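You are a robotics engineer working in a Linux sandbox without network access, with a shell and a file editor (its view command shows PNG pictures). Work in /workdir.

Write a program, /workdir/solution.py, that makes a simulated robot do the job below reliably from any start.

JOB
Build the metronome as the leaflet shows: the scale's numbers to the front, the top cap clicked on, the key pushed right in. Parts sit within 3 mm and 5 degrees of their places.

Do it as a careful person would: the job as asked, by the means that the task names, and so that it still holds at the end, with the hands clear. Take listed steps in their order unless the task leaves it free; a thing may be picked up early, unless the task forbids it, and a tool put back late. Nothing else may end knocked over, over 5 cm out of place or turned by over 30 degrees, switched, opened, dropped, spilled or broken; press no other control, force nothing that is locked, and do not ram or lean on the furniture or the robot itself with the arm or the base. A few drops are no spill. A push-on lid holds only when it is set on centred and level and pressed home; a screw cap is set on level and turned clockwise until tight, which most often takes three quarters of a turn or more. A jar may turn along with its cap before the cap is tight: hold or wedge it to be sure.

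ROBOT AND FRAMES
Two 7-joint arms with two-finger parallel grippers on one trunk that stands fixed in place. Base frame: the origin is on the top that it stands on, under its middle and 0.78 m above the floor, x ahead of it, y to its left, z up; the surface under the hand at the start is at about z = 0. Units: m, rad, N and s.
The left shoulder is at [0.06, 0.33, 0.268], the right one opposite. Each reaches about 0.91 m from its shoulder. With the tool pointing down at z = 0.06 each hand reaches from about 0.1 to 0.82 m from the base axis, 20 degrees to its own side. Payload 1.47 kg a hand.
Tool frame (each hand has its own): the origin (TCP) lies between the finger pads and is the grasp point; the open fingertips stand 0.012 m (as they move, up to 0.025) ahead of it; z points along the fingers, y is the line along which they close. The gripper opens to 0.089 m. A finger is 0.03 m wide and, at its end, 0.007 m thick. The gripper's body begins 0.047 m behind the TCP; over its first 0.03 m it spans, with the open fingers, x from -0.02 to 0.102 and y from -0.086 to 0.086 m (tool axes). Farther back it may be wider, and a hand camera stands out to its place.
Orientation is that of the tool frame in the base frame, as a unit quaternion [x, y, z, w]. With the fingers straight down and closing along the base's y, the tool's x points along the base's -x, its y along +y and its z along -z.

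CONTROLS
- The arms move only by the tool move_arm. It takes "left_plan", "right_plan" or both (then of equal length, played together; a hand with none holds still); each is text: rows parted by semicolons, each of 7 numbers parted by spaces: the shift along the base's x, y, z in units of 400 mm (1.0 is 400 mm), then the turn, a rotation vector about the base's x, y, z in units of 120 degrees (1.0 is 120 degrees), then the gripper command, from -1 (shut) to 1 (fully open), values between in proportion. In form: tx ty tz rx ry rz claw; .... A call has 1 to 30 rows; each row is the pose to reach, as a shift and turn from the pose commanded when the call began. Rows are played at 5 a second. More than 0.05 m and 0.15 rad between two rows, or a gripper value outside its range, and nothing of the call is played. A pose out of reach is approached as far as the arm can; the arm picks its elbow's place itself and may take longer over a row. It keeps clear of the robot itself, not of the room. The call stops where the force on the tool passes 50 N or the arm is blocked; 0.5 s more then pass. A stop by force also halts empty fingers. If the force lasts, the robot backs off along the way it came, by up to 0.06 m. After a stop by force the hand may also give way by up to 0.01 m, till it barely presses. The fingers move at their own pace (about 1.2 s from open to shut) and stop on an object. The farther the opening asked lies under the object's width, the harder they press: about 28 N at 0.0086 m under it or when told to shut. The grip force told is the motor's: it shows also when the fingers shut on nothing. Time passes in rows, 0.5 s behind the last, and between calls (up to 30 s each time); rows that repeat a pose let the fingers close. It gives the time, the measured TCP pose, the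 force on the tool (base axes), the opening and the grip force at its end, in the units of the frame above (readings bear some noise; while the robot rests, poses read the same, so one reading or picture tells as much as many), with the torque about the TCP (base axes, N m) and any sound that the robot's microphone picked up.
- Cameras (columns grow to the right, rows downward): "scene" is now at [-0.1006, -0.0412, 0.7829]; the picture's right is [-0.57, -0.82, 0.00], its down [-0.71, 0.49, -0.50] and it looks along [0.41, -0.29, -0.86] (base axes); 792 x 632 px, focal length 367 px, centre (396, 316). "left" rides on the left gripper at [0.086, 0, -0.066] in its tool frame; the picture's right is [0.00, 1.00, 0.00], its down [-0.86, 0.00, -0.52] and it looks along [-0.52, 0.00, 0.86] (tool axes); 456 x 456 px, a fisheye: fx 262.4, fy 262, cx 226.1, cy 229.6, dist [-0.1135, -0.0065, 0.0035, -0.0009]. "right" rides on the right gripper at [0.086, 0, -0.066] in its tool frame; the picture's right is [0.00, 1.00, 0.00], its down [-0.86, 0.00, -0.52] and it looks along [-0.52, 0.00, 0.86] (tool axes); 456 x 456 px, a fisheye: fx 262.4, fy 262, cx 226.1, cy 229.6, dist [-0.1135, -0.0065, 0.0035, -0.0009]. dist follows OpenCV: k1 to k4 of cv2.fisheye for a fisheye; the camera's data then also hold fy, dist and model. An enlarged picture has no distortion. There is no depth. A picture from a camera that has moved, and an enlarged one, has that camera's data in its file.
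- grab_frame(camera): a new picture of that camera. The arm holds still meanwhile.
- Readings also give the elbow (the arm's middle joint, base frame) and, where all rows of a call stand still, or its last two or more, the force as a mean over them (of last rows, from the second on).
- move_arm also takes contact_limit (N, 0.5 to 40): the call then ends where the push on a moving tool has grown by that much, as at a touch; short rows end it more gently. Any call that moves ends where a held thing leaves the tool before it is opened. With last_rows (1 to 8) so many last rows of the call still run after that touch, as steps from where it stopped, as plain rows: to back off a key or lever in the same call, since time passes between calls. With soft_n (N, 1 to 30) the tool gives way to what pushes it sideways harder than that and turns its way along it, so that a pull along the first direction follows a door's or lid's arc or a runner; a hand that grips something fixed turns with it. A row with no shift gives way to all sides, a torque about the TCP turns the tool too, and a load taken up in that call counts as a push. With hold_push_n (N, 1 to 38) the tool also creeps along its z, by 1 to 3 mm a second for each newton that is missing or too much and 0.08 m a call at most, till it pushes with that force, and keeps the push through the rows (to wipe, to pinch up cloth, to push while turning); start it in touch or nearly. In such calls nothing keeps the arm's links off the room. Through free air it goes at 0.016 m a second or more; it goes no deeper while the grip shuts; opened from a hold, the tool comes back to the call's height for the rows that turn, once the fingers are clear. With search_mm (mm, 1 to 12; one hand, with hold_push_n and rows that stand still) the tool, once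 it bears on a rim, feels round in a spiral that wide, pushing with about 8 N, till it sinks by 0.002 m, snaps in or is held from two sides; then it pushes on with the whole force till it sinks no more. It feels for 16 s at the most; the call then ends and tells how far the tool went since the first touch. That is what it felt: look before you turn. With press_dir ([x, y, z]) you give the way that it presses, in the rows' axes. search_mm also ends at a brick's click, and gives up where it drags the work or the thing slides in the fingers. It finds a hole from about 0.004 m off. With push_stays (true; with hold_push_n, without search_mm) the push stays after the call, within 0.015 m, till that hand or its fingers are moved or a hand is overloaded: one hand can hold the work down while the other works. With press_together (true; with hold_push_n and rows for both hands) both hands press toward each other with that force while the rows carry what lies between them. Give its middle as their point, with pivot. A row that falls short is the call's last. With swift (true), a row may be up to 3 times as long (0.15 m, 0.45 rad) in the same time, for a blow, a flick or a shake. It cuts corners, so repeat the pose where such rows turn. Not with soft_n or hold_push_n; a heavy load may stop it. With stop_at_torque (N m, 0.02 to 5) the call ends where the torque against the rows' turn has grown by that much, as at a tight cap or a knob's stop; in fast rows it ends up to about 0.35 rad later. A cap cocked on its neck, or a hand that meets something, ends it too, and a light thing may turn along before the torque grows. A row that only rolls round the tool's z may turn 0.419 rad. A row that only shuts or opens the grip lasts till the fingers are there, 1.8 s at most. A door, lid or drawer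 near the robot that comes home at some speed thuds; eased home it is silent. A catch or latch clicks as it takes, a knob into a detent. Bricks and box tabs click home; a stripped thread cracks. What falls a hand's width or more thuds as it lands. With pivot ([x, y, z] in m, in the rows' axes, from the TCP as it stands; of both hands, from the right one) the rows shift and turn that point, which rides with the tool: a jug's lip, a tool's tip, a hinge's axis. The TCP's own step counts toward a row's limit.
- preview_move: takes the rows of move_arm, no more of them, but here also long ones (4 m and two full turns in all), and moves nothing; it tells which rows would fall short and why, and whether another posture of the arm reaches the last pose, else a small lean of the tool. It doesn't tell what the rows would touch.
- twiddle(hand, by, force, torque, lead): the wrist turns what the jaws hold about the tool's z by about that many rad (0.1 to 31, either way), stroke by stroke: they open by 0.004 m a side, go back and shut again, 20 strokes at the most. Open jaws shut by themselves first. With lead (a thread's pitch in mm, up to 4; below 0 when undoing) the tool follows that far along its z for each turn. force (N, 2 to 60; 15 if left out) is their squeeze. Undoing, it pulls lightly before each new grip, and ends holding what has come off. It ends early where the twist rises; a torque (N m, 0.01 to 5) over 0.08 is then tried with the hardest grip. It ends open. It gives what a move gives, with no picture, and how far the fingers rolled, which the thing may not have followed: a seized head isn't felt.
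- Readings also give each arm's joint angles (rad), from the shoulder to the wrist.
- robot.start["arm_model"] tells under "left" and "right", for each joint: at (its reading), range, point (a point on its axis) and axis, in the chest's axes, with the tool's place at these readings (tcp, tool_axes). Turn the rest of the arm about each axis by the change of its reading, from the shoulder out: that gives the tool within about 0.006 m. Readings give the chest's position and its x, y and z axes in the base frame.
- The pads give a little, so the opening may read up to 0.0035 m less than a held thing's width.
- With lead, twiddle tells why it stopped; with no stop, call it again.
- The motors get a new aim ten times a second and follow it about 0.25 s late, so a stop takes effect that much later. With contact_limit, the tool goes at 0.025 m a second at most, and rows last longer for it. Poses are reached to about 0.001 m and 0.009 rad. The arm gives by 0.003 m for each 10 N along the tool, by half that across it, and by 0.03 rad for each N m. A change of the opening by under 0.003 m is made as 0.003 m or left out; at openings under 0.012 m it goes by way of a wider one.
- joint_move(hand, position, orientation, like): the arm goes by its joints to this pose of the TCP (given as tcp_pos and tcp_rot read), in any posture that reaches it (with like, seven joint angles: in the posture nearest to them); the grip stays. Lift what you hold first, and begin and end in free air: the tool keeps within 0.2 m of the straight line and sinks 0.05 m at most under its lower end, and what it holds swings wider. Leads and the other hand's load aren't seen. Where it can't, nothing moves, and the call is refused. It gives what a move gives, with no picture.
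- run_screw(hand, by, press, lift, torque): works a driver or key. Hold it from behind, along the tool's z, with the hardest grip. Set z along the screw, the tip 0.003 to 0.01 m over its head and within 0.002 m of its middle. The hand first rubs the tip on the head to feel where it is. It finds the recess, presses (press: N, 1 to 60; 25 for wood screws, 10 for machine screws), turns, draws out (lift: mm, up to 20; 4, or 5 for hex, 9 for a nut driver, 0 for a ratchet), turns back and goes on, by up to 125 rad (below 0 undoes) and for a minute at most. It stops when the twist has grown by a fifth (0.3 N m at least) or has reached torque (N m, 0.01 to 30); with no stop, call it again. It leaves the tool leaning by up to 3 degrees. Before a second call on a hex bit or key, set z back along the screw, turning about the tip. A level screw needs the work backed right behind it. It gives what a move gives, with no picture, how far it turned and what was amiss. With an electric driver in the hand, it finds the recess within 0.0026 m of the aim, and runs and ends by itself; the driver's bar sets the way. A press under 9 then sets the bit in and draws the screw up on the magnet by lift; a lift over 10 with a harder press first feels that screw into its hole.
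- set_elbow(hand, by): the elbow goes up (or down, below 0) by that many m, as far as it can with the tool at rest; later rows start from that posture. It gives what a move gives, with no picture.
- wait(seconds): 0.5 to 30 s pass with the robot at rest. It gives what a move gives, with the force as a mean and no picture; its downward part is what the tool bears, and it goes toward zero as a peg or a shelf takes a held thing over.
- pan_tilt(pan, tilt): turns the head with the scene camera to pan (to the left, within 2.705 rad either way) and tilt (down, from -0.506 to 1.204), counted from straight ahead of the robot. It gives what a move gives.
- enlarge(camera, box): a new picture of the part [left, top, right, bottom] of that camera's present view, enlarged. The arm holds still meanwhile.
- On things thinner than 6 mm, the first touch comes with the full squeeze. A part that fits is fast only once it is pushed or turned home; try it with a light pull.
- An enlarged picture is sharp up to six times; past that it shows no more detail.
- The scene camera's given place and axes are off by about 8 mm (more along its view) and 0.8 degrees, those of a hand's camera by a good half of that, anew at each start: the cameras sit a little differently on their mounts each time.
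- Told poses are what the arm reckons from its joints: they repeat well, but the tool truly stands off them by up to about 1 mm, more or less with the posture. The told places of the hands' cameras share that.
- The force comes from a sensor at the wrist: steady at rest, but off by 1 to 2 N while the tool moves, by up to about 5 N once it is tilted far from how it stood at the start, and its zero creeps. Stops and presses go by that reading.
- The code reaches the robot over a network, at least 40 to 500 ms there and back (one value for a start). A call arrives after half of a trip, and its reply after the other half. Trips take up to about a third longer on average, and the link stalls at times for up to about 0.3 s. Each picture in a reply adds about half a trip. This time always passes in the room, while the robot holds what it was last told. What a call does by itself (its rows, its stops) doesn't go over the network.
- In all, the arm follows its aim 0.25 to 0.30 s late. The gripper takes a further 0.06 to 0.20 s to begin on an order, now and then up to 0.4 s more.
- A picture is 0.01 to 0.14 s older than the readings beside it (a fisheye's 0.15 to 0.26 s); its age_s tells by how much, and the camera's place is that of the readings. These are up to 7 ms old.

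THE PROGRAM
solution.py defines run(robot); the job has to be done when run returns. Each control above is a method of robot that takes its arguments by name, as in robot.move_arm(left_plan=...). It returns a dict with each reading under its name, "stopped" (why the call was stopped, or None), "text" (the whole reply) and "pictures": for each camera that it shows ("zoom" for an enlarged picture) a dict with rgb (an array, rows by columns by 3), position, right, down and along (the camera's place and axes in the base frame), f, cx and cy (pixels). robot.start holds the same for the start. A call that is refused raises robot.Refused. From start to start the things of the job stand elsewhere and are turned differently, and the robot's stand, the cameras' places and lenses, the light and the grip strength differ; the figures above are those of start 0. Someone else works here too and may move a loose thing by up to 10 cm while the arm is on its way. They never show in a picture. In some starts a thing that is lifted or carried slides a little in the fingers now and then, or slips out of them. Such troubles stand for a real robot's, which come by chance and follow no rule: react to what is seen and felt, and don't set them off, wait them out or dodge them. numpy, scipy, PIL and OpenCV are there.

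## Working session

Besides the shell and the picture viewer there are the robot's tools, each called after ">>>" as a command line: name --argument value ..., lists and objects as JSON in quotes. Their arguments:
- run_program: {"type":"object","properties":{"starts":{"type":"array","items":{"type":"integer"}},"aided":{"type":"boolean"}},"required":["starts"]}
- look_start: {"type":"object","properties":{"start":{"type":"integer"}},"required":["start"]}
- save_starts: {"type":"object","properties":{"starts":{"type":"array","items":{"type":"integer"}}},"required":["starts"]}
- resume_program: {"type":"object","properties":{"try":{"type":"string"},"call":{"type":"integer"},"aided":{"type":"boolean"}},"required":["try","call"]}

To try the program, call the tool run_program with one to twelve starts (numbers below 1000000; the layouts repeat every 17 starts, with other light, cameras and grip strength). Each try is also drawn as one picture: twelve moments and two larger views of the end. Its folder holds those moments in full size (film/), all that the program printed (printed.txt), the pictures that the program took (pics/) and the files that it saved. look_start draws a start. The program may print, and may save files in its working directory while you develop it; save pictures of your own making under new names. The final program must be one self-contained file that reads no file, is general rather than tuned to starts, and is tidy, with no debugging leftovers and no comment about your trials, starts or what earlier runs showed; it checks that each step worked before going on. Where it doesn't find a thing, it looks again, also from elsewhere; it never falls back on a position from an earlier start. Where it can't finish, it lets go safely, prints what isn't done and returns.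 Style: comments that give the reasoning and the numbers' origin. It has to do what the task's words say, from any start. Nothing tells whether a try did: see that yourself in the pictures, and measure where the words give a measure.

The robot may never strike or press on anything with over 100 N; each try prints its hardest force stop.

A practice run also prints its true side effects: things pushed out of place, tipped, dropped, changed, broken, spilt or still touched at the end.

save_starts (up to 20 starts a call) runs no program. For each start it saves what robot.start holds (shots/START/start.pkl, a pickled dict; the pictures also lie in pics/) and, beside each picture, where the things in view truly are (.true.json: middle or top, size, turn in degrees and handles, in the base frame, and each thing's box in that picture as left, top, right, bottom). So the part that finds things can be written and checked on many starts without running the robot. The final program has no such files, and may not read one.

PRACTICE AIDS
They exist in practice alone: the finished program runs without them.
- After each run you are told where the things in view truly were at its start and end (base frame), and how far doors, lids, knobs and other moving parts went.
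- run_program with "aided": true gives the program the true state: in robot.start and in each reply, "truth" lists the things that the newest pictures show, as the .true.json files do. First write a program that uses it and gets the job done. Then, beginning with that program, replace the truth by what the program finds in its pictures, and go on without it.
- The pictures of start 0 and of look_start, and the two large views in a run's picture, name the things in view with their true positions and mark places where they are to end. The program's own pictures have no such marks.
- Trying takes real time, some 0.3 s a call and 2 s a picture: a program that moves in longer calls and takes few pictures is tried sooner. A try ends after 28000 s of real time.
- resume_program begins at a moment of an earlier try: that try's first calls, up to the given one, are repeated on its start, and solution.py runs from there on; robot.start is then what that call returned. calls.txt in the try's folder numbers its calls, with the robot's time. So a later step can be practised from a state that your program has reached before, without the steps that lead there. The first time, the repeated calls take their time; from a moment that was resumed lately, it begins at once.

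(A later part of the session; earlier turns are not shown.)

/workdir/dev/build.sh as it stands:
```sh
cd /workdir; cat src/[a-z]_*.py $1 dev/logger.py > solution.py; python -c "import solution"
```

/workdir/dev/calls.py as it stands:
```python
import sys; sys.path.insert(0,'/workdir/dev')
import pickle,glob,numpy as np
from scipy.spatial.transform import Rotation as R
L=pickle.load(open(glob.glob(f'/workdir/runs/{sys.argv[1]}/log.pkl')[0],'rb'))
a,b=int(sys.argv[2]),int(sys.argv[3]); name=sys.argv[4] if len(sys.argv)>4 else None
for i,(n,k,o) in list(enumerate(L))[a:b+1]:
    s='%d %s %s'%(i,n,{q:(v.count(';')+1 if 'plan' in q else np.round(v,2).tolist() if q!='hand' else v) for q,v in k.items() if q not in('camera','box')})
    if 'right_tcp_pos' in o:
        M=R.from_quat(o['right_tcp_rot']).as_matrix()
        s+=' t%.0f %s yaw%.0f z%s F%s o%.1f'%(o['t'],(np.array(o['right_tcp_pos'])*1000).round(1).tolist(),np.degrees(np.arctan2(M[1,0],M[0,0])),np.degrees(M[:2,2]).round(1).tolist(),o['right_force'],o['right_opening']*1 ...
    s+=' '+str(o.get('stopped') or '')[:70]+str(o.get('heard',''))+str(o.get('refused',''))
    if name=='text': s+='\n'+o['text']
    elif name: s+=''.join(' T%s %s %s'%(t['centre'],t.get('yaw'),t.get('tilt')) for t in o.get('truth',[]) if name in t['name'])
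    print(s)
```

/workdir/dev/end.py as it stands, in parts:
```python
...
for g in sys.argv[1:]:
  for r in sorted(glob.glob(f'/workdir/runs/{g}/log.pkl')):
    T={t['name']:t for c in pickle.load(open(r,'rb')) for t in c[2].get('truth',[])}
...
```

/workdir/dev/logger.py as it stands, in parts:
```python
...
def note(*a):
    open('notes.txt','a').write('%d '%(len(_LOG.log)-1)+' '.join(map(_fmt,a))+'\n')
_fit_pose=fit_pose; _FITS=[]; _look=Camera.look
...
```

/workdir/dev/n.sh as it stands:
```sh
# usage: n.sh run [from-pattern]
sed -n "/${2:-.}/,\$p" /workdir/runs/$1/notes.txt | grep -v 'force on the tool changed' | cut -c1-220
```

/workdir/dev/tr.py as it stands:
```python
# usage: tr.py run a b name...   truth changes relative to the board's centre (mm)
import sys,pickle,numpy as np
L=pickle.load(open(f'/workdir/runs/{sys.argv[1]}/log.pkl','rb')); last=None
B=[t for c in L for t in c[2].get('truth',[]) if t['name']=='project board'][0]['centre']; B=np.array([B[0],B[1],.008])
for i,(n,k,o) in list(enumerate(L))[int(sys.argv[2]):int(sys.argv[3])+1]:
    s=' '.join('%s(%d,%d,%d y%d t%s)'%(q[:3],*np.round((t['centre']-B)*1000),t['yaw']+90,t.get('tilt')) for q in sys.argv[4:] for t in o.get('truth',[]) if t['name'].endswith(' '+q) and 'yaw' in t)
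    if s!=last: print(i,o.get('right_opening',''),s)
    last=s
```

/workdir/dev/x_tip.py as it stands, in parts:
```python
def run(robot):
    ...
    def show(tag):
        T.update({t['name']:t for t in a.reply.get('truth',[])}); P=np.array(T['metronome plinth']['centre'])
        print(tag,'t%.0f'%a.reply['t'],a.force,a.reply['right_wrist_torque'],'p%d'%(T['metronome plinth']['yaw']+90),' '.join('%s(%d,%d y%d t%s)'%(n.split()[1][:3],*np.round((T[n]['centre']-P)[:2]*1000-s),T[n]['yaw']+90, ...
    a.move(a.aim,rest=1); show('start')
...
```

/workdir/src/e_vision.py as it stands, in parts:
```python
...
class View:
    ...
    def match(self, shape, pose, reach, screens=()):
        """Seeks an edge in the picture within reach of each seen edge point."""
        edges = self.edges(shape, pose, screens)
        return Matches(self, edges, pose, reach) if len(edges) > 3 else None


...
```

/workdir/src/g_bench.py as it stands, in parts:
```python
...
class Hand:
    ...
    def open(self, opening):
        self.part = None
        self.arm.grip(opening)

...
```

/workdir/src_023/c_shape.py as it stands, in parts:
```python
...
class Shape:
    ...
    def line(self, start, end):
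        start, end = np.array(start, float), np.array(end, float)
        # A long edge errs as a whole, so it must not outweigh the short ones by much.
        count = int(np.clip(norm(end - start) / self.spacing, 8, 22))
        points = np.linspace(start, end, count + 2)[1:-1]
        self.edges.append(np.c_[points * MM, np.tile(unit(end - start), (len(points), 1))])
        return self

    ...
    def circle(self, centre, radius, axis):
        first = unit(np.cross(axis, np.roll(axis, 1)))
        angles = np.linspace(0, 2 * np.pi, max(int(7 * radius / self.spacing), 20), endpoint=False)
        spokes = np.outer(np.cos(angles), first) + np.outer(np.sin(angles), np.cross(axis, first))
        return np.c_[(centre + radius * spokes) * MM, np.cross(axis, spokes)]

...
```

```bash
cd /workdir && cat > dev/lean.py <<'E'
# usage: lean.py glob... : weight's offset from the bush (mm), movement offset/yaw, through the stages
import sys,pickle,glob,re,numpy as np
for g in sys.argv[1:]:
  for r in sorted(glob.glob(f'/workdir/runs/{g}/log.pkl')):
    L=pickle.load(open(r,'rb')); marks={}
    for l in open(r.replace('log.pkl','notes.txt')):
        m=re.match(r'(\d+) (== \w+|steer|press|settle|left)',l)
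        if m: marks[int(m[1])]=m[2]
    T={}; last=None; out=[]; on=False
    for i,c in enumerate(L):
        T.update({t['name']:t for t in c[2].get('truth',[])})
        if 'sliding weight' in T and 'clockwork movement' in T and 'metronome plinth' in T:
            W,M,P=T['sliding weight'],T['clockwork movement'],T['metronome plinth']
            y=np.radians(M['yaw']+90); d=(np.array(W['centre'])-M['centre'])[:2]*1000+18*np.array([np.cos(y),np.sin(y)])
            if abs(W['centre'][2]-.135)<.003 and np.hypot(*d)<8:
                on=True
                if last is None or np.hypot(*(d-last[0]))>1.6 or abs(M['yaw']-P['yaw']-last[1])>1:
                    out.append('%d:(%.0f,%.0f)y%d%s'%(i,*d,M['yaw']-P['yaw'],'t%d'%M['tilt'] if M['tilt'] else '')); last=d,M['yaw']-P['yaw']
        if on and i in marks: out.append(marks[i].replace('== ','').upper()[:5])
    print(r.split('/')[-2],*out)
E
python dev/lean.py '02[2357]*'
```

```text
022_start0 133:(-2,1)y0 LEFT PRESS SETTL CASE LEFT 165:(-2,-1)y0 PRESS SETTL CAP LEFT PRESS KEY LEFT 237:(-3,-1)y-2 PRESS KEY 287:(-3,1)y-2t1 295:(-3,-1)y-2 PRESS KEY 330:(-3,1)y-2 335:(-2,3)y-2t1 350:(-2,1)y-2 PRESS KEY 407:(-2,-1)y-2t1 PRESS 412:(1,1)y-2 KEY 428:(-2,1)y-2 486:(-2,-1)y-2t1 493:(-2,-3)y-2t2 PRESS 495:(-0,4)y-2 KEY 549:(-0,2)y-2t1 PRESS KEY
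022_start11 137:(-1,-1)y0 LEFT PRESS SETTL CASE LEFT PRESS SETTL CASE PRESS SETTL CAP LEFT PRESS KEY LEFT 253:(-1,5)y-2t2 PRESS 272:(-2,3)y1 KEY 298:(-2,3)y-2 PRESS
022_start12 122:(-2,1)y0 LEFT PRESS 129:(-1,-1)y0 SETTL CASE LEFT PRESS SETTL CAP LEFT PRESS KEY LEFT 224:(-3,1)y-1 PRESS
022_start13 130:(-1,-2)y1 LEFT PRESS SETTL CASE LEFT PRESS SETTL CASE PRESS SETTL CAP LEFT PRESS KEY 244:(-2,-3)y0 LEFT 254:(-2,-4)y-2 PRESS
022_start14
022_start15 117:(-2,1)y-1 LEFT PRESS SETTL CASE LEFT PRESS SETTL CAP LEFT PRESS KEY LEFT 215:(-2,3)y-1 236:(-2,4)y-2t1 240:(-2,6)y-2t2 258:(-2,4)y-2t1 PRESS 264:(-2,2)y-1 KEY PRESS
022_start16 118:(-1,-1)y0 LEFT PRESS SETTL CASE LEFT PRESS SETTL CAP LEFT PRESS KEY 211:(-3,-1)y-2 LEFT PRESS KEY PRESS KEY 329:(-3,1)y-2 343:(-3,-1)y-2 PRESS KEY 366:(-3,1)y-2 400:(-3,-1)y-2t1 PRESS 401:(-2,2)y-2 KEY 446:(-3,1)y-2 455:(-3,-1)y-2t1 PRESS 460:(-2,1)y-1 KEY 496:(-3,3)y-2 506:(-3,1)y-2 513:(-3,-1)y-2t1 PRESS 517:(-3,1)y-2 KEY 565:(-4,-1)y-2 PRESS 575:(3,1)y-2
022_start2 125:(-1,-2)y-2 LEFT PRESS SETTL SCALE PRESS SETTL SCALE PRESS SETTL CASE LEFT PRESS SETTL CASE PRESS SETTL CAP LEFT PRESS CAP CAP CAP CAP CAP CAP
022_start5 121:(-2,-1)y0 LEFT 123:(-0,-2)y0 PRESS 126:(-2,-1)y0 127:(-0,0)y0 SETTL 129:(-2,1)y0 SCALE PRESS SETTL SCALE PRESS SETTL SCALE PRESS SETTL CASE LEFT PRESS SETTL CAP LEFT PRESS KEY 279:(-3,-0)y-1 LEFT 280:(-1,6)y-1t2 308:(-1,6)y-3t2 319:(-0,4)y-3t1 331:(-0,2)y-2 338:(-2,1)y-1t1 340:(-2,-1)y-1t1 PRESS KEY 379:(-2,-3)y-1 PRESS KEY 429:(-2,-1)y-2 443:(-2,-3)y-2 PRESS
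022_start9
023_start0
023_start11
023_start14 131:(2,-2)y0 LEFT PRESS 138:(1,0)y0 SETTL 139:(2,-2)y0 CASE LEFT PRESS SETTL CAP LEFT PRESS KEY LEFT 230:(2,-3)y-2 PRESS
023_start16 125:(1,-2)y1 LEFT PRESS SETTL 133:(1,1)y1 CASE LEFT PRESS SETTL CAP LEFT PRESS KEY 219:(3,-0)y-1 LEFT 234:(2,-2)y-2 245:(3,0)y-2 PRESS
023_start2 192:(3,-3)y0 LEFT PRESS 197:(3,-1)y0 SETTL CASE LEFT PRESS SETTL CAP LEFT PRESS KEY 283:(2,-2)y-1 LEFT PRESS
023_start5 169:(2,-3)y1t1 LEFT PRESS 174:(-0,-1)y1 SETTL 176:(-0,-3)y1 SCALE PRESS SETTL CASE LEFT PRESS SETTL CAP LEFT PRESS KEY 280:(-0,-3)y-2 LEFT 305:(-0,-1)y-2t1 311:(-0,-3)y-2 PRESS
025_start0 172:(1,-1)y-1 LEFT PRESS SETTL 180:(-1,-2)y-1 CASE LEFT PRESS LEFT PRESS SETTL CAP LEFT 251:(-0,-4)y-1 PRESS CAP LEFT PRESS KEY 321:(1,-3)y-1 LEFT 338:(-0,-4)y-2 PRESS
025_start11 132:(2,-1)y0 LEFT PRESS SETTL CASE CASE LEFT PRESS SETTL CAP LEFT PRESS KEY LEFT 242:(2,3)y-1t1 PRESS
025_start5 130:(-1,-1)y0 LEFT PRESS SETTL SCALE PRESS SETTL CASE LEFT PRESS SETTL CAP LEFT PRESS KEY LEFT 250:(-3,4)y-2t1 266:(-2,6)y-2t2 275:(-2,4)y-2t1 PRESS 279:(-3,1)y-2
025_start9 157:(1,-4)y0 LEFT PRESS 163:(1,-1)y0 SETTL CASE LEFT PRESS SETTL CAP LEFT PRESS KEY 248:(3,-2)y0 LEFT 261:(2,-3)y-2 PRESS
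027_start18 154:(1,3)y-1 LEFT PRESS SETTL CASE LEFT PRESS SETTL CAP LEFT PRESS KEY LEFT 267:(1,4)y-2 PRESS 284:(-0,3)y1 STEER STEER
027_start20 140:(-0,4)y-1 LEFT PRESS 150:(2,4)y-1 SETTL CASE LEFT PRESS SETTL CAP LEFT PRESS KEY LEFT 238:(1,6)y-1t2 262:(1,4)y-1t1 PRESS 272:(1,4)y2 STEER 273:(-0,4)y0 STEER
027_start21 132:(2,3)y-1 LEFT PRESS SETTL CASE LEFT PRESS LEFT PRESS SETTL CAP LEFT PRESS KEY LEFT 260:(2,4)y-2 PRESS 272:(2,3)y1 STEER STEER
027_start23 246:(2,3)y-2 LEFT PRESS SETTL CASE LEFT PRESS SETTL CAP LEFT PRESS KEY LEFT 386:(-0,7)y-2t2 PRESS 394:(-3,4)y1t1 STEER 395:(-3,4)y-1t1 STEER 396:(3,-2)y-1 KEY 435:(2,-3)y-2 PRESS 446:(2,-2)y2 STEER STEER
027_start24 181:(1,4)y-1 LEFT PRESS SETTL CASE LEFT PRESS SETTL CAP LEFT PRESS KEY LEFT PRESS 309:(-0,4)y1 STEER STEER
027_start25 150:(2,3)y-1 LEFT PRESS SETTL CASE 183:(-2,-2)y-1 LEFT PRESS SETTL CAP LEFT PRESS KEY LEFT 250:(-3,-1)y-2 PRESS 286:(-3,-1)y1 STEER 287:(-4,1)y0 STEER
```

```bash
cd /workdir && for s in 18 20 21 24 25; do echo "--- $s"; sh dev/n.sh 027_start$s '== weight' | sed '/== case/q' | grep -E 'held|base|left|press|settle|check' | tail -9 | cut -c1-130; done
```

```text
--- 18
151 held weight [-0.1 -0.0 -0.1 0.1 0.2 -0.0] 0.70 0.70
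151 base rod [0.1 0.3 0.0 0.2 -0.2 -0.0] 0.57
154 left -0.95 force [-0.2 0.0 1.0] at [0.4 0.7 -0.9 0.2 0.1 0.1]
158 press -0.9:3 -1.0:6 -0.7:3 -0.7:1 force [-0.2 0.0 1.0] True [-0.2 0.2 -0.7 0.2 0.1 -0.0]
161 held weight [-0.2 -0.1 0.0 0.0 -0.1 -0.0] 0.59 0.59
163 settle [-0.3 0.5 -0.3 0.2 -0.3 0.1] [-0.3 0.2 -0.7]
173 check scale [-0.6 0.1 0.0 -0.3 -0.1 -0.8] 0.65
173 check rod [0.0 -0.5 -0.0 -2.2 0.4 -0.0] 0.61
173 check weight [0.3 0.6 0.0 0.4 -0.5 0.0] 0.58
--- 20
137 held weight [-0.0 -0.2 -0.0 0.1 0.0 -0.0] 0.71 0.71
137 base rod [0.2 0.2 -0.0 0.3 -0.0 -0.0] 0.60
140 left -1.07 force [-0.3 -0.2 0.0] at [0.5 0.1 -1.1 -0.2 -0.0 -0.0]
146 press -1.2:2 -1.3:5 -1.4:9 -1.1:4 -1.2:3 -1.1:1 force [0.0 -0.2 0.9] True [0.4 -0.0 -1.1 -0.2 -0.2 -0.0]
149 held weight [-0.5 0.0 0.2 0.1 -0.1 -0.0] 0.68 0.68
151 settle [-0.0 -0.5 0.9 -0.3 -0.3 -0.0] [0.1 0.6 -0.6]
161 check scale [-0.8 -0.2 0.0 -0.1 0.3 -3.3] 0.58
161 check rod [-0.5 0.0 0.0 -2.1 0.8 -0.0] 0.53
161 check weight [-0.1 0.0 -0.1 0.3 -0.8 0.0] 0.59
--- 21
129 held weight [-0.5 -0.1 -0.7 0.1 0.5 -0.0] 0.65 0.64
129 base rod [0.4 0.3 -0.0 0.4 -0.1 0.0] 0.56
132 left -0.66 force [-0.8 -0.8 1.3] at [0.3 0.2 -0.7 0.1 0.2 0.3]
136 press -0.8:3 -0.8:6 -0.8:3 -0.5:1 force [0.3 -0.3 0.8] True [-0.4 0.1 -0.5 0.1 0.2 0.2]
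139 held weight [0.3 -0.3 -0.5 0.0 -0.1 -0.0] 0.52 0.34
141 settle [-0.0 0.4 -0.2 0.2 0.1 0.2] [-0.3 -0.2 -0.3]
151 check scale [-0.2 0.4 0.3 -0.6 -0.2 -2.4] 0.56
151 check rod [-0.4 -0.0 0.0 -2.2 0.9 -0.0] 0.54
151 check weight [0.2 0.6 -0.0 0.4 -0.9 0.0] 0.54
--- 24
178 held weight [-0.4 0.1 -0.4 0.0 -0.1 0.0] 0.66 0.66
178 base rod [0.3 0.2 0.0 -0.5 -0.2 0.0] 0.60
181 left -0.43 force [0.2 0.0 0.5] at [0.4 0.6 -0.4 -0.0 -0.1 0.0]
185 press -0.7:3 -0.7:6 -0.6:3 -0.5:1 force [0.2 0.1 1.1] True [0.2 -0.0 -0.5 -0.0 -0.1 0.0]
188 held weight [0.1 -0.1 0.1 -0.0 -0.0 -0.0] 0.54 0.50
190 settle [-0.2 0.7 -0.5 -0.1 -0.0 0.1] [0.2 -0.3 -1.0]
200 check scale [0.2 -0.3 -0.0 -0.2 -0.0 -0.5] 0.67
200 check rod [0.1 -0.3 -0.0 -1.6 0.4 -0.0] 0.60
200 check weight [-0.1 1.0 -0.2 -0.2 -0.4 -0.0] 0.62
--- 25
147 held weight [0.6 0.2 0.5 0.0 0.2 0.0] 0.64 0.63
147 base rod [0.1 0.3 0.0 -0.5 -0.2 -0.0] 0.57
150 left 0.12 force [-0.3 -0.1 1.2] at [0.6 -0.1 0.1 0.3 0.1 -0.1]
154 press 0.1:3 -0.1:6 0.1:3 0.2:1 force [0.0 0.4 0.9] True [-0.3 -0.6 0.2 0.3 0.1 -0.1]
157 held weight [-0.1 -0.0 0.3 0.0 -0.0 -0.0] 0.33 0.30
159 settle [-0.3 0.1 0.7 -0.2 -0.1 -0.1] [0.1 0.3 -0.3]
169 check scale [0.2 -0.7 -0.3 0.2 -0.1 -1.4] 0.62
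169 check rod [-0.1 -0.7 0.0 -1.1 1.2 -0.0] 0.58
169 check weight [0.0 0.0 -0.1 -0.7 -1.2 -0.0] 0.57
```

```bash
cd /workdir && sh dev/n.sh 027_start23 | sed '/== cap/q' | grep -vE 'proud|find|likely|see ' | cut -c1-150
```

```text
16 board [260.0 -308.1 8.1 0.1 0.0 0.1] miss 1.50 [53.8 61.3 55.5 59.9 58.1 66.3]
17 watch [0.8 -1.1 -0.4 2.3 0.2 1.5 -2.5] [-81.0 516.0 453.0]
18 side [-3.0 -3.9 3.4 0.1 0.3 0.1] 0.55
35 == movement 3 False False
38 TROUBLE the movement is not where it was
58 == movement 0 False False
66 held movement [0.5 0.1 0.6 0.1 -0.1 0.2] 0.67 0.66
69 held movement [-0.7 -0.1 -0.3 -0.0 0.0 0.2] 0.67 0.67
69 base plinth [-0.4 -1.1 -0.0 0.0 -0.0 -0.2] 0.50
71 left 0.29 force [-0.8 -0.3 2.3] at [-0.0 -0.3 0.3 0.1 -0.0 0.0]
74 press 0.3:3 0.3:9 0.6:2 force [0.4 -0.6 2.2] True [-0.5 0.4 0.6 0.1 -0.0 0.0]
81 check plinth [-0.1 0.1 0.1 0.2 0.0 0.2] 0.57
81 check movement [-0.0 0.2 0.0 -0.1 -0.0 -0.7] 0.49
81 == scale 1 False False
90 held scale [0.1 0.4 0.5 -0.1 0.1 0.1] 0.68 0.68
94 held scale [-0.1 -1.1 0.2 -0.7 0.0 0.0] 0.70 0.71
94 base movement [0.5 -0.0 -0.2 0.0 -0.0 0.1] 0.61
96 left 12.81 force [0.0 0.1 0.7] at [0.1 -0.8 12.8 -0.1 0.0 -0.1]
97 stop stopped in row 3 (right hand): it sank and bears again, or is held from two sides; the commanded pose is now the measured one
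97 search force [0.0 0.1 0.9] at [-1.0 -0.8 0.8 -0.8 -0.9 -0.1]
101 press 0.9:3 0.8:7 0.9:3 1.0:1 force [0.2 0.8 0.8] True [-0.6 -1.0 1.0 -0.6 -1.1 -0.1]
103 settle [0.7 -0.4 0.7 -0.4 -0.2 -0.1] [-0.7 -0.6 0.6]
113 check scale [1.0 -0.6 -0.0 0.1 0.1 -2.1] 0.55
113 == rod 1 False False
123 held rod [-0.6 0.1 -2.0 0.0 0.9 0.0] 0.51 0.51
127 held rod [-0.8 0.4 1.9 0.1 0.1 0.0] 0.48 0.48
127 base movement [0.5 -0.4 -0.1 0.0 0.0 -0.5] 0.62
129 left -0.23 force [0.0 0.0 0.7] at [0.0 -0.2 -0.2 -0.2 0.1 -0.3]
133 press -0.2:3 -0.1:6 -0.1:3 -0.1:1 force [0.2 -0.4 0.9] True [0.6 -0.3 -0.1 -0.2 -0.4 -0.1]
135 held rod [-0.6 0.2 0.2 0.1 0.1 -0.0] 0.57 0.56
137 settle [0.5 -0.0 -0.0 -0.1 0.0 -0.3] [0.0 0.5 0.6]
147 check scale [0.1 -0.0 -0.0 -0.0 0.0 -2.3] 0.56
147 check rod [-0.2 0.2 -0.1 -1.7 -0.1 -0.0] 0.50
147 == weight 0 False False
156 held weight [-0.6 0.4 0.1 0.1 0.3 0.0] 0.40 0.39
160 held weight [-0.8 0.2 -0.9 0.2 0.1 0.0] 0.63 0.63
160 base rod [0.1 0.1 -0.0 -0.3 0.1 -0.0] 0.52
162 left 65.30 force [-0.3 0.1 1.2] at [0.2 0.3 65.3 0.1 -0.0 0.0]
168 held weight [-0.3 0.0 -0.2 0.2 0.2 -0.0] 0.66 0.66
168 base rod [-0.0 0.7 0.0 0.1 -0.2 0.0] 0.53
170 left 65.14 force [-0.2 0.0 1.3] at [0.3 0.3 65.1 -0.1 0.1 0.0]
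176 held weight [0.0 0.0 0.1 0.1 0.1 -0.0] 0.66 0.66
176 base rod [-0.0 0.5 0.1 0.1 -0.1 0.0] 0.54
178 left 65.06 force [0.1 0.2 1.3] at [0.6 0.4 65.1 0.2 -0.0 -0.0]
184 held weight [-0.0 0.1 -0.0 0.1 0.1 -0.0] 0.64 0.64
184 base rod [-0.1 0.3 0.0 0.2 0.1 0.0] 0.54
186 left 65.02 force [-0.1 -0.1 0.8] at [0.0 0.6 65.0 0.1 -0.0 -0.0]
188 TROUBLE the weight does not go in
191 held weight [0.1 0.1 0.1 0.0 0.4 0.0] 0.39 0.39
193 set down [-0.1 -0.1 -1.2 -0.2 -0.2 -0.3]
214 == weight 0 False False
223 held weight [-0.6 -0.7 0.4 -0.1 0.4 -0.1] 0.41 0.41
227 held weight [-1.0 0.1 -0.9 0.1 -0.0 0.0] 0.63 0.63
227 base rod [0.4 0.1 0.1 0.5 -0.4 0.0] 0.59
229 left 65.31 force [0.1 -0.2 0.5] at [0.8 0.5 65.3 -0.2 -0.1 0.0]
235 held weight [-0.1 -0.1 -0.1 0.1 -0.1 -0.0] 0.65 0.65
235 base rod [0.2 0.2 0.0 0.1 0.1 -0.0] 0.58
237 left 65.24 force [0.0 0.3 1.0] at [0.5 0.8 65.2 0.2 0.1 0.0]
243 held weight [-0.1 -0.0 -0.1 0.1 -0.0 -0.0] 0.66 0.66
243 base rod [0.1 0.2 0.0 0.1 -0.1 0.0] 0.56
246 left -1.15 force [-0.1 -0.5 0.9] at [0.8 0.6 -1.1 -0.1 -0.0 -0.1]
250 press -1.2:3 -1.2:6 -1.0:3 -1.0:1 force [0.3 0.0 0.8] True [-0.1 0.1 -1.0 -0.1 -0.3 -0.1]
253 held weight [-0.2 -0.2 0.3 -0.0 0.1 -0.0] 0.61 0.59
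255 settle [-0.2 0.1 -0.2 0.0 0.1 -0.1] [0.2 -0.6 -0.3]
265 check scale [-0.1 -0.1 -0.1 -0.1 -0.0 -2.7] 0.52
265 check rod [-0.4 -0.1 -0.1 -2.0 0.8 -0.0] 0.47
265 check weight [-0.7 1.0 0.0 0.2 -0.8 -0.0] 0.47
265 == case 0 False False
273 held case [-1.6 0.2 0.2 -0.0 0.2 0.5] 0.66 0.66
276 held case [0.5 0.3 0.0 0.1 -0.2 -0.3] 0.76 0.76
276 base plinth [0.8 -0.4 -0.0 0.0 0.0 -0.3] 0.43
279 left -0.08 force [-0.5 -0.1 1.0] at [0.6 -0.2 -0.1 0.1 -0.0 0.2]
283 press -0.1:4 -0.1:6 -0.2:4 -0.2:2 force [0.0 -0.1 2.0] True [0.5 -0.2 -0.2 0.2 -0.1 0.1]
286 settle [0.6 -0.2 0.2 -0.0 -0.0 0.2] [0.1 -0.3 -0.9]
295 check case [1.7 0.4 -0.0 -0.1 -0.0 0.6] 0.59
295 == cap 8 False False
```

```bash
cd /workdir && python dev/tr.py 027_start23 146 171 movement scale rod weight | cut -c1-150 | tail -12; python dev/tr.py 027_start23 243 247 movement scale rod weight; python - <<'E'
import pickle,numpy as np
np.set_printoptions(precision=1,suppress=True)
for s in (18,20,21,23,24,25):
    F=pickle.load(open(f'/workdir/runs/027_start{s}/fits.pkl','rb')); L=pickle.load(open(f'/workdir/runs/027_start{s}/log.pkl','rb'))
    out=[]
    for f in F:
        if f['shape'] in('rod','weight') and len(f['views'])==3 and f['out'][1]>.4 and f['spreads'][2]!=9 and f['spreads'][0]<3:
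            c=f['views'][0][0]; T={t['name'].split()[-1]:t for k in L[:c+3] for t in k[2].get('truth',[])}
            h={'rod':.0775,'weight':.008}[f['shape']]; p=f['out'][0]@[0,0,h,1]
            out.append('%d%s%s'%(c,f['shape'][0],((p[:3]-T[f['shape']]['centre'])*1000)[:2]))
    print(s,*out[-8:] if s!=23 else out[1:8])
E
```

```text
146  mov(-1,0,36 y-1 t0) sca(-3,1,119 y-1 t0) rod(-19,3,108 y-16 t2) wei(26,244,8 y237 t0)
154 0.0208 mov(-1,0,36 y-1 t0) sca(-3,1,119 y-1 t0) rod(-19,3,108 y-16 t2) wei(26,244,20 y237 t0)
157 0.0208 mov(-1,0,36 y-1 t0) sca(-3,1,119 y-1 t0) rod(-19,3,108 y-16 t2) wei(-18,6,217 y138 t2)
161 0.0208 mov(-1,0,36 y-1 t0) sca(-3,1,119 y-1 t0) rod(-19,3,108 y-16 t2) wei(-17,8,217 y138 t2)
162 0.0208 mov(-1,0,36 y-1 t0) sca(-3,1,119 y-1 t0) rod(-19,3,107 y-16 t2) wei(-17,7,193 y138 t2)
163 0.0208 mov(-1,0,36 y-1 t0) sca(-3,1,119 y-1 t0) rod(-20,3,108 y-16 t2) wei(-17,7,197 y138 t2)
164 0.0208 mov(-1,0,36 y-1 t0) sca(-3,1,119 y-1 t0) rod(-20,3,108 y-16 t2) wei(-17,8,217 y138 t2)
165 0.0208 mov(-1,0,36 y-1 t0) sca(-3,1,119 y-1 t0) rod(-20,3,108 y-16 t2) wei(-17,8,218 y138 t2)
169 0.0208 mov(-1,0,36 y-1 t0) sca(-3,1,119 y-1 t0) rod(-20,3,108 y-16 t2) wei(-17,8,218 y138 t3)
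170 0.0208 mov(-1,0,36 y-1 t0) sca(-3,1,119 y-1 t0) rod(-20,3,107 y-16 t2) wei(-17,7,193 y138 t3)
171 0.0208 mov(-1,0,36 y-1 t0) sca(-3,1,119 y-1 t0) rod(-20,3,108 y-16 t2) wei(-17,7,198 y138 t3)
243  mov(-1,0,36 y-1 t0) sca(-3,1,119 y-1 t0) rod(-19,3,108 y-16 t2) wei(-18,6,219 y147 t1)
245 0.0205 mov(-1,0,36 y-1 t0) sca(-3,1,119 y-1 t0) rod(-18,3,107 y-11 t3) wei(-17,5,159 y147 t1)
246 0.0195 mov(-1,1,36 y-2 t0) sca(-3,1,119 y-2 t0) rod(-18,4,107 y-6 t3) wei(-17,5,127 y158 t3)
247 0.0195 mov(-1,1,36 y-2 t0) sca(-3,1,119 y-2 t0) rod(-18,4,107 y-6 t3) wei(-18,5,127 y158 t3)
18 109r[ 0.3 -0.2] 126r[ 0.4 -0.2] 141w[-1.4  0.1] 141r[0.4 0.1] 149w[-0.7 -0.9] 149r[0.3 0.2] 169r[0.6 0.2] 169w[-0.   0.5]
20 101r[ 0.4 -0.6] 119r[-0.1  0.4] 135w[-0.5 -0.5] 135r[0.  0.2] 157r[ 0.4 -0.3] 157w[0.4 0.4]
21 95r[ 0.1 -1.3] 112r[-0.1  0.1] 127w[-1.2 -1.1] 127r[ 0.2 -0.2] 147r[-0.1  0.2] 147w[ 0.2 -0.5]
23 143r[0.5 1.4] 158w[-0.8  0.4] 158r[0.8 1.8] 166w[-1.3  0.6] 166r[1.5 2.3] 174w[-1.1  0.1] 174r[1.4 2.6]
24 127r[ 0.1 -0. ] 145r[-0.4 -0.8] 176w[-0.4  0.6] 176r[-0.4 -0. ] 196r[-0.3 -0.5] 196w[-0.3  0. ]
25 112r[-0.1  1.1] 130r[ 0.4 -0.8] 145w[-1.1  1.2] 145r[0.3 0.2] 165r[ 0.8 -0.8] 165w[ 0.  -0.3]
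```

```bash
cd /workdir && sh dev/n.sh 027_start25 '== case' | sed '/== cap/q' | grep -vE 'proud|find|likely' | cut -c1-250; sh dev/n.sh 027_start25 | grep -B3 -A1 TROUBLE | cut -c1-250;  sh dev/n.sh 027_start24 | grep -B4 -A1 TROUBLE | cut -c1-250
```

```text
169 == case 0 False False
171 see case [-0.5 0.1 0.2 -0.1 -0.1 0.0] 0.71
174 see case [0.1 -0.2 0.1 0.0 -0.1 -0.1] 0.75
177 held case [-0.9 0.1 0.7 -0.4 0.1 0.0] 0.76 0.76
180 held case [0.1 -0.2 -0.1 -0.0 -0.2 0.1] 0.81 0.80
180 base plinth [0.5 0.1 -0.0 0.0 0.0 -0.2] 0.46
183 left 0.58 force [-0.8 -0.2 1.3] at [0.7 -0.0 0.6 0.1 -0.1 0.4]
187 press 0.5:3 0.5:5 0.4:4 0.4:1 force [0.1 0.1 1.2] True [0.8 -0.4 0.4 0.1 -0.3 0.5]
190 settle [0.3 0.6 0.9 0.1 -0.1 0.4] [0.2 0.2 -1.0]
199 check case [2.0 -0.5 0.2 0.1 0.0 0.7] 0.64
199 == cap 12 False False
90 check scale [1.2 -0.3 -0.1 0.5 -0.1 -0.8] 0.65
90 == rod 0 False False
91 stop fell short
91 TROUBLE the arm was stopped on its way
95 find case [-31.2 -144.4 -0.2 -0.0 0.2 -23.6] 0.70
79 proud [-0.0 -0.3 1.1 -0.1 4.8 -1.0] 0.65
79 check scale [-0.2 -0.2 0.0 -0.0 4.8 -0.8] 0.66
79 == scale 1 True False
83 stop fell short
83 TROUBLE the fingers met something over the scale
88 find case [-43.3 -168.5 0.1 -0.2 0.1 169.3] 0.64
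```

```bash
cd /workdir && python dev/calls.py 027_start24 80 83 text | cut -c1-700; python dev/calls.py 027_start25 91 91 text | cut -c1-900; cat dev/lab.py | head -60
```

```text
80 move_arm {'right_plan': 21} t150 [263.0, -312.8, 258.7] yaw42 z[-2.8, 2.2] F[0.2, -0.1, 0.1] o49.6 
t: 150.3
left_tcp_pos: [0.2595, 0.21, 0.4486]
left_tcp_rot: [-0.001, 0.954, -0.301, -0.002]
left_force: [0.2, 0.1, 0.1]
left_wrist_torque: [-0.01, 0.07, 0.0]
left_opening: 0.0
left_grip_force: 22.5
left_joint angles: [0.768, -1.033, -0.374, 2.265, 0.206, 1.559, -2.592]
left_elbow: [-0.0891, 0.5009, 0.4601]
right_tcp_pos: [0.263, -0.3128, 0.2587]
right_tcp_rot: [0.932, 0.36, -0.016, -0.027]
right_force: [0.2, -0.1, 0.1]
right_wrist_torque: [0.04, 0.02, 0.0]
right_opening: 0.0496
right_grip_force: 0.1
right_joint angles: [-1.175, -1.382, 0.639, 2.594, 0.639, 1.887, -1.588]
right_elbow: [-0.0189, -0.0601, 0.364]
right joints allow a turn about the tool's z of: [4.712, 0.0]
chest position: [0.0001, -0.0002, 0.268]
chest axes: [[1.0, 0.0, 0.0], [0.0, 1.0, 0.0], [0.0, 0.0, 1.0]]
head pan, tilt: [-0.752, 1.119]
81 move_arm {'right_plan': 8} t153 [266.4, -310.9, 243.3] yaw89 z[-4.7, -0.3] F[-0.2, -0.2, 0.1] o49.6 
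t: 152.6
left_tcp_pos: [0.2595, 0.21, 0.4486]
left_tcp_rot: [-0.001, 0.954, -0.301, -0.002]
left_force: [0.2, 0.0, 0.1]
left_mean force: [0.23, 0.04, 0.08]
left_wrist_torque: [0.0, 0.07, 0.01]
left_opening: 0.0
left_grip_force: 23.1
left_joint angles: [0.768, -1.033, -0.374, 2.265, 0.206, 1.559, -2.592]
left_elbow: [-0.0891, 0.5009, 0.4601]
right_tcp_pos: [0.2664, -0.3109, 0.2433]
right_tcp_rot: [0.714, 0.699, -0.031, -0.027]
right_force: [-0.2, -0.2, 0.1]
right_mean force: [-0.04, -0.18, 0.01]
right_wrist_torque: [0.04, -0.03, -0.01]
right_opening: 0.0496
right_grip_force: 0.1
right_joint angles: [-1.255, -1.482, 0.723, 2.597, 0.696, 1.934, -2.457]
right_elbow: [0.0029, -0.0449, 0.334]
right joints allow a turn about the tool's z of: [0.175, 0.0]
chest position: [0.0001, -0.0002, 0.268]
chest axes: [[1.0, 0.0, 0.0], [0.0, 1.0, 0.0], [0.0, 0.0, 1.0]]
head pan, tilt: [-0.752, 1.119]
82 move_arm {'right_plan': 3} t154 [266.4, -310.9, 243.2] yaw89 z[-4.8, -0.2] F[0.0, -0.2, 0.0] o31.6 
t: 154.2
left_tcp_pos: [0.2595, 0.21, 0.4486]
left_tcp_rot: [-0.001, 0.954, -0.301, -0.002]
left_force: [0.3, 0.0, 0.1]
left_mean force: [0.24, 0.06, 0.09]
left_wrist_torque: [0.0, 0.07, 0.0]
left_opening: 0.0
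left_grip_force: 22.4
left_joint angles: [0.768, -1.033, -0.374, 2.265, 0.206, 1.559, -2.592]
left_elbow: [-0.0891, 0.5009, 0.4601]
right_tcp_pos: [0.2664, -0.3109, 0.2432]
right_tcp_rot: [0.715, 0.698, -0.031, -0.028]
right_force: [0.0, -0.2, 0.0]
right_mean force: [-0.08, -0.26, 0.06]
right_wrist_torque: [0.04, -0.01, 0.0]
right_opening: 0.0316
right_grip_force: 0.1
right_joint angles: [-1.255, -1.48, 0.723, 2.597, 0.696, 1.934, -2.457]
right_elbow: [0.0029, -0.0449, 0.334]
right joints allow a turn about the tool's z of: [0.175, 0.0]
chest position: [0.0001, -0.0002, 0.268]
chest axes: [[1.0, 0.0, 0.0], [0.0, 1.0, 0.0], [0.0, 0.0, 1.0]]
head pan, tilt: [-0.752, 1.119]
83 move_arm {'right_plan': 12, 'contact_limit': 5} t155 [266.5, -310.9, 242.1] yaw89 z[-4.8, -0.2] F[0.0, -0.3, 0.2] o31.6 
t: 155.0
left_tcp_pos: [0.2595, 0.21, 0.4486]
left_tcp_rot: [-0.001, 0.954, -0.301, -0.002]
left_force: [0.3, 0.1, 0.0]
left_wrist_torque: [-0.01, 0.06, 0.0]
left_opening: 0.0
left_grip_force: 22.7
left_joint angles: [0.768, -1.033, -0.374, 2.265, 0.206, 1.559, -2.592]
left_elbow: [-0.0891, 0.5009, 0.4601]
right_tcp_pos: [0.2665, -0.3109, 0.2421]
right_tcp_rot: [0.715, 0.698, -0.031, -0.028]
right_force: [0.0, -0.3, 0.2]
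right_wrist_torque: [0.05, -0.01, 0.0]
right_opening: 0.0316
right_grip_force: 0.1
right_joint angles: [-1.253, -1.482, 0.726, 2.601, 0.698, 1.932, -2.457]
right_elbow: [0.0029, -0.045, 0.3332]
right hand out of reach, approached as far as the arm can: row 1 (row 1: the arm would meet the robot's body; short by 0.004 m and 0.0 rad)
right joints allow a turn about the tool's z of: [0.175, 0.0]
chest position: [0.0001, -0.0002, 0.268]
chest axes: [[1.0, 0.0, 0.0], [0.0, 1.0, 0.0], [0.0, 0.0, 1.0]]
head pan, tilt: [-0.752, 1.119]
91 move_arm {'right_plan': 19} t167 [281.4, -188.2, 248.0] yaw-40 z[-1.2, 0.4] F[0.3, -0.1, 0.0] o49.7 
t: 167.4
left_tcp_pos: [0.2615, 0.2097, 0.4486]
left_tcp_rot: [0.001, 0.954, -0.3, 0.0]
left_force: [0.4, 0.2, 0.2]
left_wrist_torque: [-0.02, 0.07, -0.03]
left_opening: 0.0
left_grip_force: 22.8
left_joint angles: [0.871, -1.065, -0.407, 2.267, 0.141, 1.539, -2.522]
left_elbow: [-0.0741, 0.5219, 0.4521]
right_tcp_pos: [0.2814, -0.1882, 0.248]
right_tcp_rot: [0.939, -0.343, -0.011, 0.0]
right_force: [0.3, -0.1, 0.0]
right_wrist_torque: [0.01, 0.05, 0.0]
right_opening: 0.0497
right_grip_force: 0.2
right_joint angles: [-1.625, -2.009, 0.525, 2.393, 0.986, 2.594, -0.255]
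right_elbow: [0.102, -0.047, 0.185]
right hand out of reach, approached as far as the arm can: row 11 (row 11: the arm would meet the robot's body; short by 0.013 m and 0.122 rad)
right joints allow a turn about the tool's z of: [3.316, 0.0]
chest position: [0.0001, 0.0002, 0.268]
chest axes: [[1.0, 0.0, 0.0], [0.0, 1.0, 0.0], [0.0, 0.0, 1.0]]
head pan, tilt: [-0.62, 1.031]
import sys,glob; sys.path.insert(0,'/workdir/dev')
from off import loadlog,picviews,sheet,CAMR,pickle
for _f in sorted(glob.glob('/workdir/src/[a-z]_*.py')): exec(compile(open(_f).read(),_f,'exec'))
np.set_printoptions(precision=2,suppress=True,linewidth=170)
TOLD=shift(0.08647,0.0010,-0.06563); TOLD[:3,:3]=CAMR
from types import SimpleNamespace as NS
def arms(o,tool): return [NS(opening=a,pose=b) for a,b in (o if isinstance(o,list) else [(o,tool)])]
def mkviews(run,mount=None,opening=0.089):
    return {k:View(p,camera_pose(p)@inv(TOLD),TOLD if mount is None else mount,arms(opening,camera_pose(p)@inv(TOLD))) for k,p in picviews(run).items()}
def six(T): return np.r_[place_of(T)/MM,turn_of(T)/DEG]
def draw(v,items,k=2,screens=()):
    im=cv2.resize(v.rgb,None,fx=k,fy=k,interpolation=cv2.INTER_CUBIC)
    for j,(s,T) in enumerate(items):
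        P=apply(T,s.outline(place_of(inv(T)@v.camera))[:,:3]); P=P[v.shows(P,[i for n,i in enumerate(items) if n!=j]+list(screens))]
        for u in v.project(P): cv2.circle(im,tuple(((u+.5)*k*8-4).astype(int)),8 if k>1 else 4,[(0,255,255),(255,0,255),(0,255,0),(255,255,0)][j%4],-1,cv2.LINE_AA,3)
    return im
def edge_report(shape,obs,reach=1.2,names=None):
    """obs: (view,pose,screens). Per edge: best displacement (mm) and radius change."""
    out=[]
    for i,e in enumerate(list(shape.edges)+list(shape.barrels)):
        s=Shape(); s.solids=shape.solids
        if isinstance(e,tuple): s.barrels=[e]; P=e[0][:,:3]; t=e[0][0,3:]; kind='barrel'
        else: s.edges=[e]; P=e[:,:3]; t=e[0,3:]; kind='line' if np.allclose(e[:,3:],t) else 'ring'
        c=P.mean(0); A=[];b=[];w=[]
        for v,T,sc in obs:
            m=v.match(s,T,reach*MM,sc)
            if not m: continue
            r=m.misses(T); J=[(m.misses(T@shift(*d))-r)/1e-4 for d in np.eye(3)*1e-4]
            p0=m.points.copy(); d=p0-c
            if kind=='barrel': d-=np.outer(d@t,t)
            m.points=p0+unit(d)*1e-4*(kind!='line'); J.append((m.misses(T)-r)/1e-4)
            A.append(np.array(J).T); b.append(-r/MM); w.append(m.trust**2/(1+(m.pixel/0.0003)**2))
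        if not A: continue
        A=np.vstack(A);b=np.concatenate(b);w=np.concatenate(w);x=np.zeros(4)
        if w.sum()<8: continue
        for _ in range(20):
            W=w/(1+((A@x-b)/0.2)**2); x=np.linalg.solve(A.T*W@A+np.eye(4)*0.3,A.T*W@b)
        print(i,kind,(c/MM).round(1),'xyz'[np.abs(t).argmax()] if kind!='ring' else 'r%.1f'%(norm(P[0]-c)/MM),x,'n%d'%w.sum(),'mad %.2f'%np.median(abs(A@x-b)))
def note(*a): print(*[six(x) if getattr(x,'shape',0)==(4,4) else x for x in a])
def loadfits(run):
    L=loadlog(run); F=pickle.load(open(glob.glob(f'/workdir/runs/{run}/fits.pkl')[0],'rb')); V={}; S={}
    def sh(n):
        if n not in S: S[n]=globals()[n+'_shape']()
        return S[n]
    for f in F:
        for c,tool,m,o in f['views']:
            if c not in V: V[c]=View(L[c][2]['pictures']['zoom'],tool,m,arms(o,tool)); V[c].call=c; V[c].opening=o
        f['call']=c; f['views']=[V[v[0]] for v in f['views']]; f['name']=f['shape']; f['shape']=sh(f['shape']); f['screens']=[(sh(n),p) for n,p in f['screens'] if n]
    return F
def refit(f,**k): return fit_pose(**{**{q:f[q] for q in('views','shape','pose','spreads','screens','about','tries')},**k})
import os
if os.path.exists('/tmp/m.png'): os.remove('/tmp/m.png')
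def crop(v,P,half,n=300):
    u=v.project(np.array([P]))[0]; s=v.focal/norm(P-place_of(v.camera))*half
    M=np.array([[2*s/n,0,u[0]-s],[0,2*s/n,u[1]-s]])
    return cv2.warpAffine(v.rgb,M,(n,n),flags=cv2.WARP_INVERSE_MAP|cv2.INTER_CUBIC)
```

```bash
cd /workdir && python - <<'E'
import pickle,numpy as np,glob
import matplotlib; 
E
python - <<'E'
import pickle,numpy as np,glob,cv2
R=sorted(glob.glob('/workdir/runs/02[57]*/log.pkl')); im=np.full((110*len(R),1100,3),255,np.uint8)
for j,r in enumerate(R):
    L=pickle.load(open(r,'rb')); E=[(i,c[2]['right_elbow'],c[2]['right_joint angles'],'out of reach' in c[2]['text']) for i,c in enumerate(L) if 'right_elbow' in c[2]]
    cv2.line(im,(0,110*j+109),(1100,110*j+109),(0,0,0)); cv2.putText(im,r.split('/')[-2],(950,110*j+100),0,.5,(0,0,0))
    for (i,e,q,o),(i2,e2,q2,_) in zip(E,E[1:]):
        cv2.line(im,(3*i,int(110*j+110-(e[2]-.15)*240)),(3*i2,int(110*j+110-(e2[2]-.15)*240)),(255,0,0))
        cv2.line(im,(3*i,int(110*j-(e[1])*200)),(3*i2,int(110*j-(e2[1])*200)),(0,0,255))
        if o: cv2.circle(im,(3*i,110*j+50),5,(0,160,0),-1)
cv2.imwrite('/tmp/m.png',im)
E
grep -n "set_elbow" -r dev/*.py src_0*/ | head -5
```

```text
Traceback (most recent call last):
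  File "<stdin>", line 2, in <module>
ModuleNotFoundError: No module named 'matplotlib'
```

View /tmp/m.png

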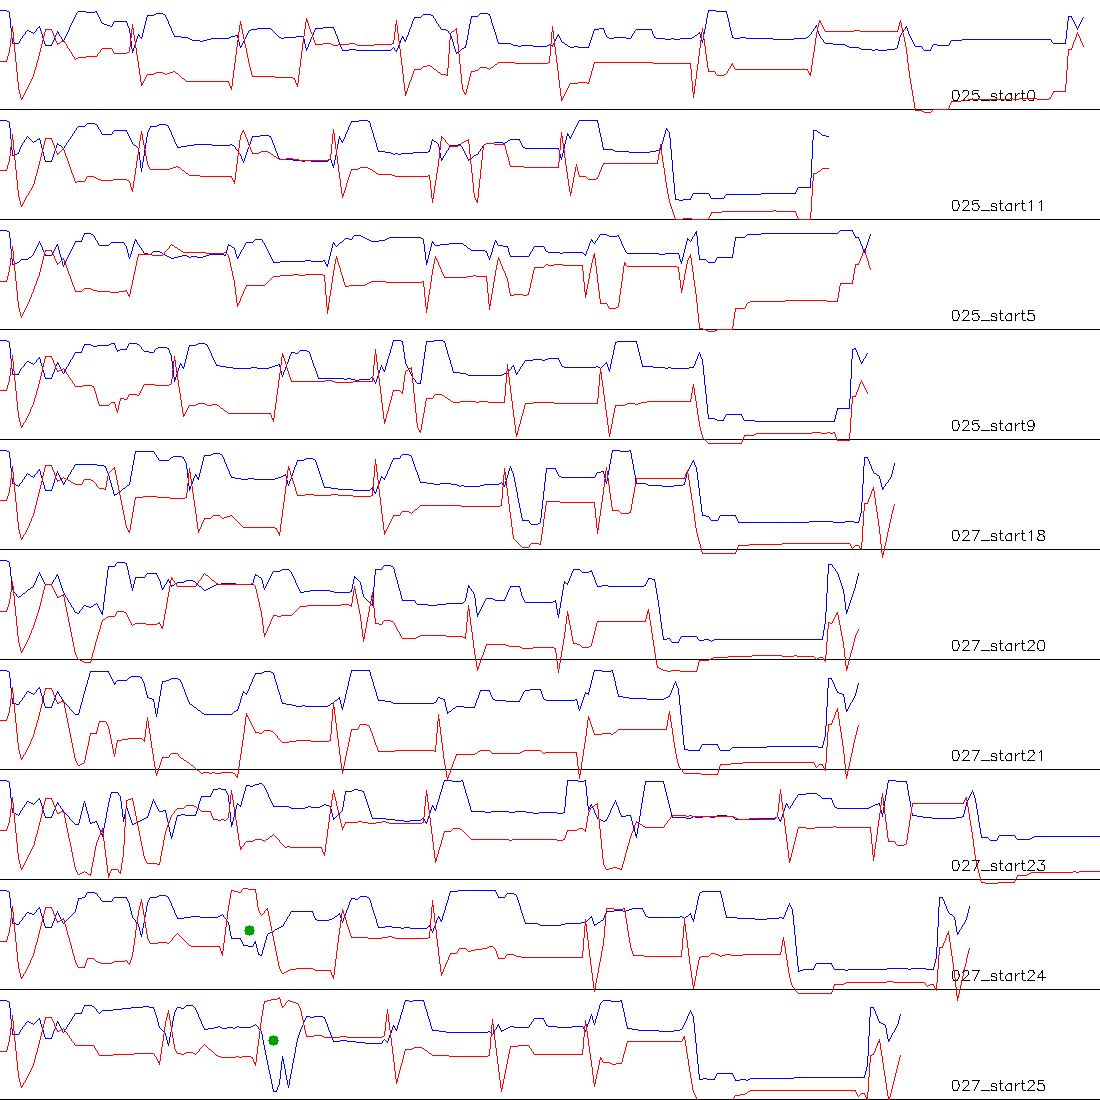

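```bash
cd /workdir && cp -r src src_027 && cat > dev/x_elbow.py <<'E'

def run(robot):
    r=robot.start
    def show(r): print(r['t'],r['right_elbow'],r['right_joint angles'],r['right_tcp_pos'],r['right_tcp_rot'],r['stopped'],[l for l in r['text'].split('\n') if 'elbow' in l and '_elbow:' not in l])
    show(r)
    for by in (0.1,0.1,0.3):
        try: show(robot.set_elbow(hand='right',by=by))
        except robot.Refused as e: print(e)
    show(robot.move_arm(right_plan='0 0 0 0 0 0 1;0 0 0 0 0 0 1'))
E
sh dev/build.sh dev/x_elbow.py
```

```text
(no output)
```

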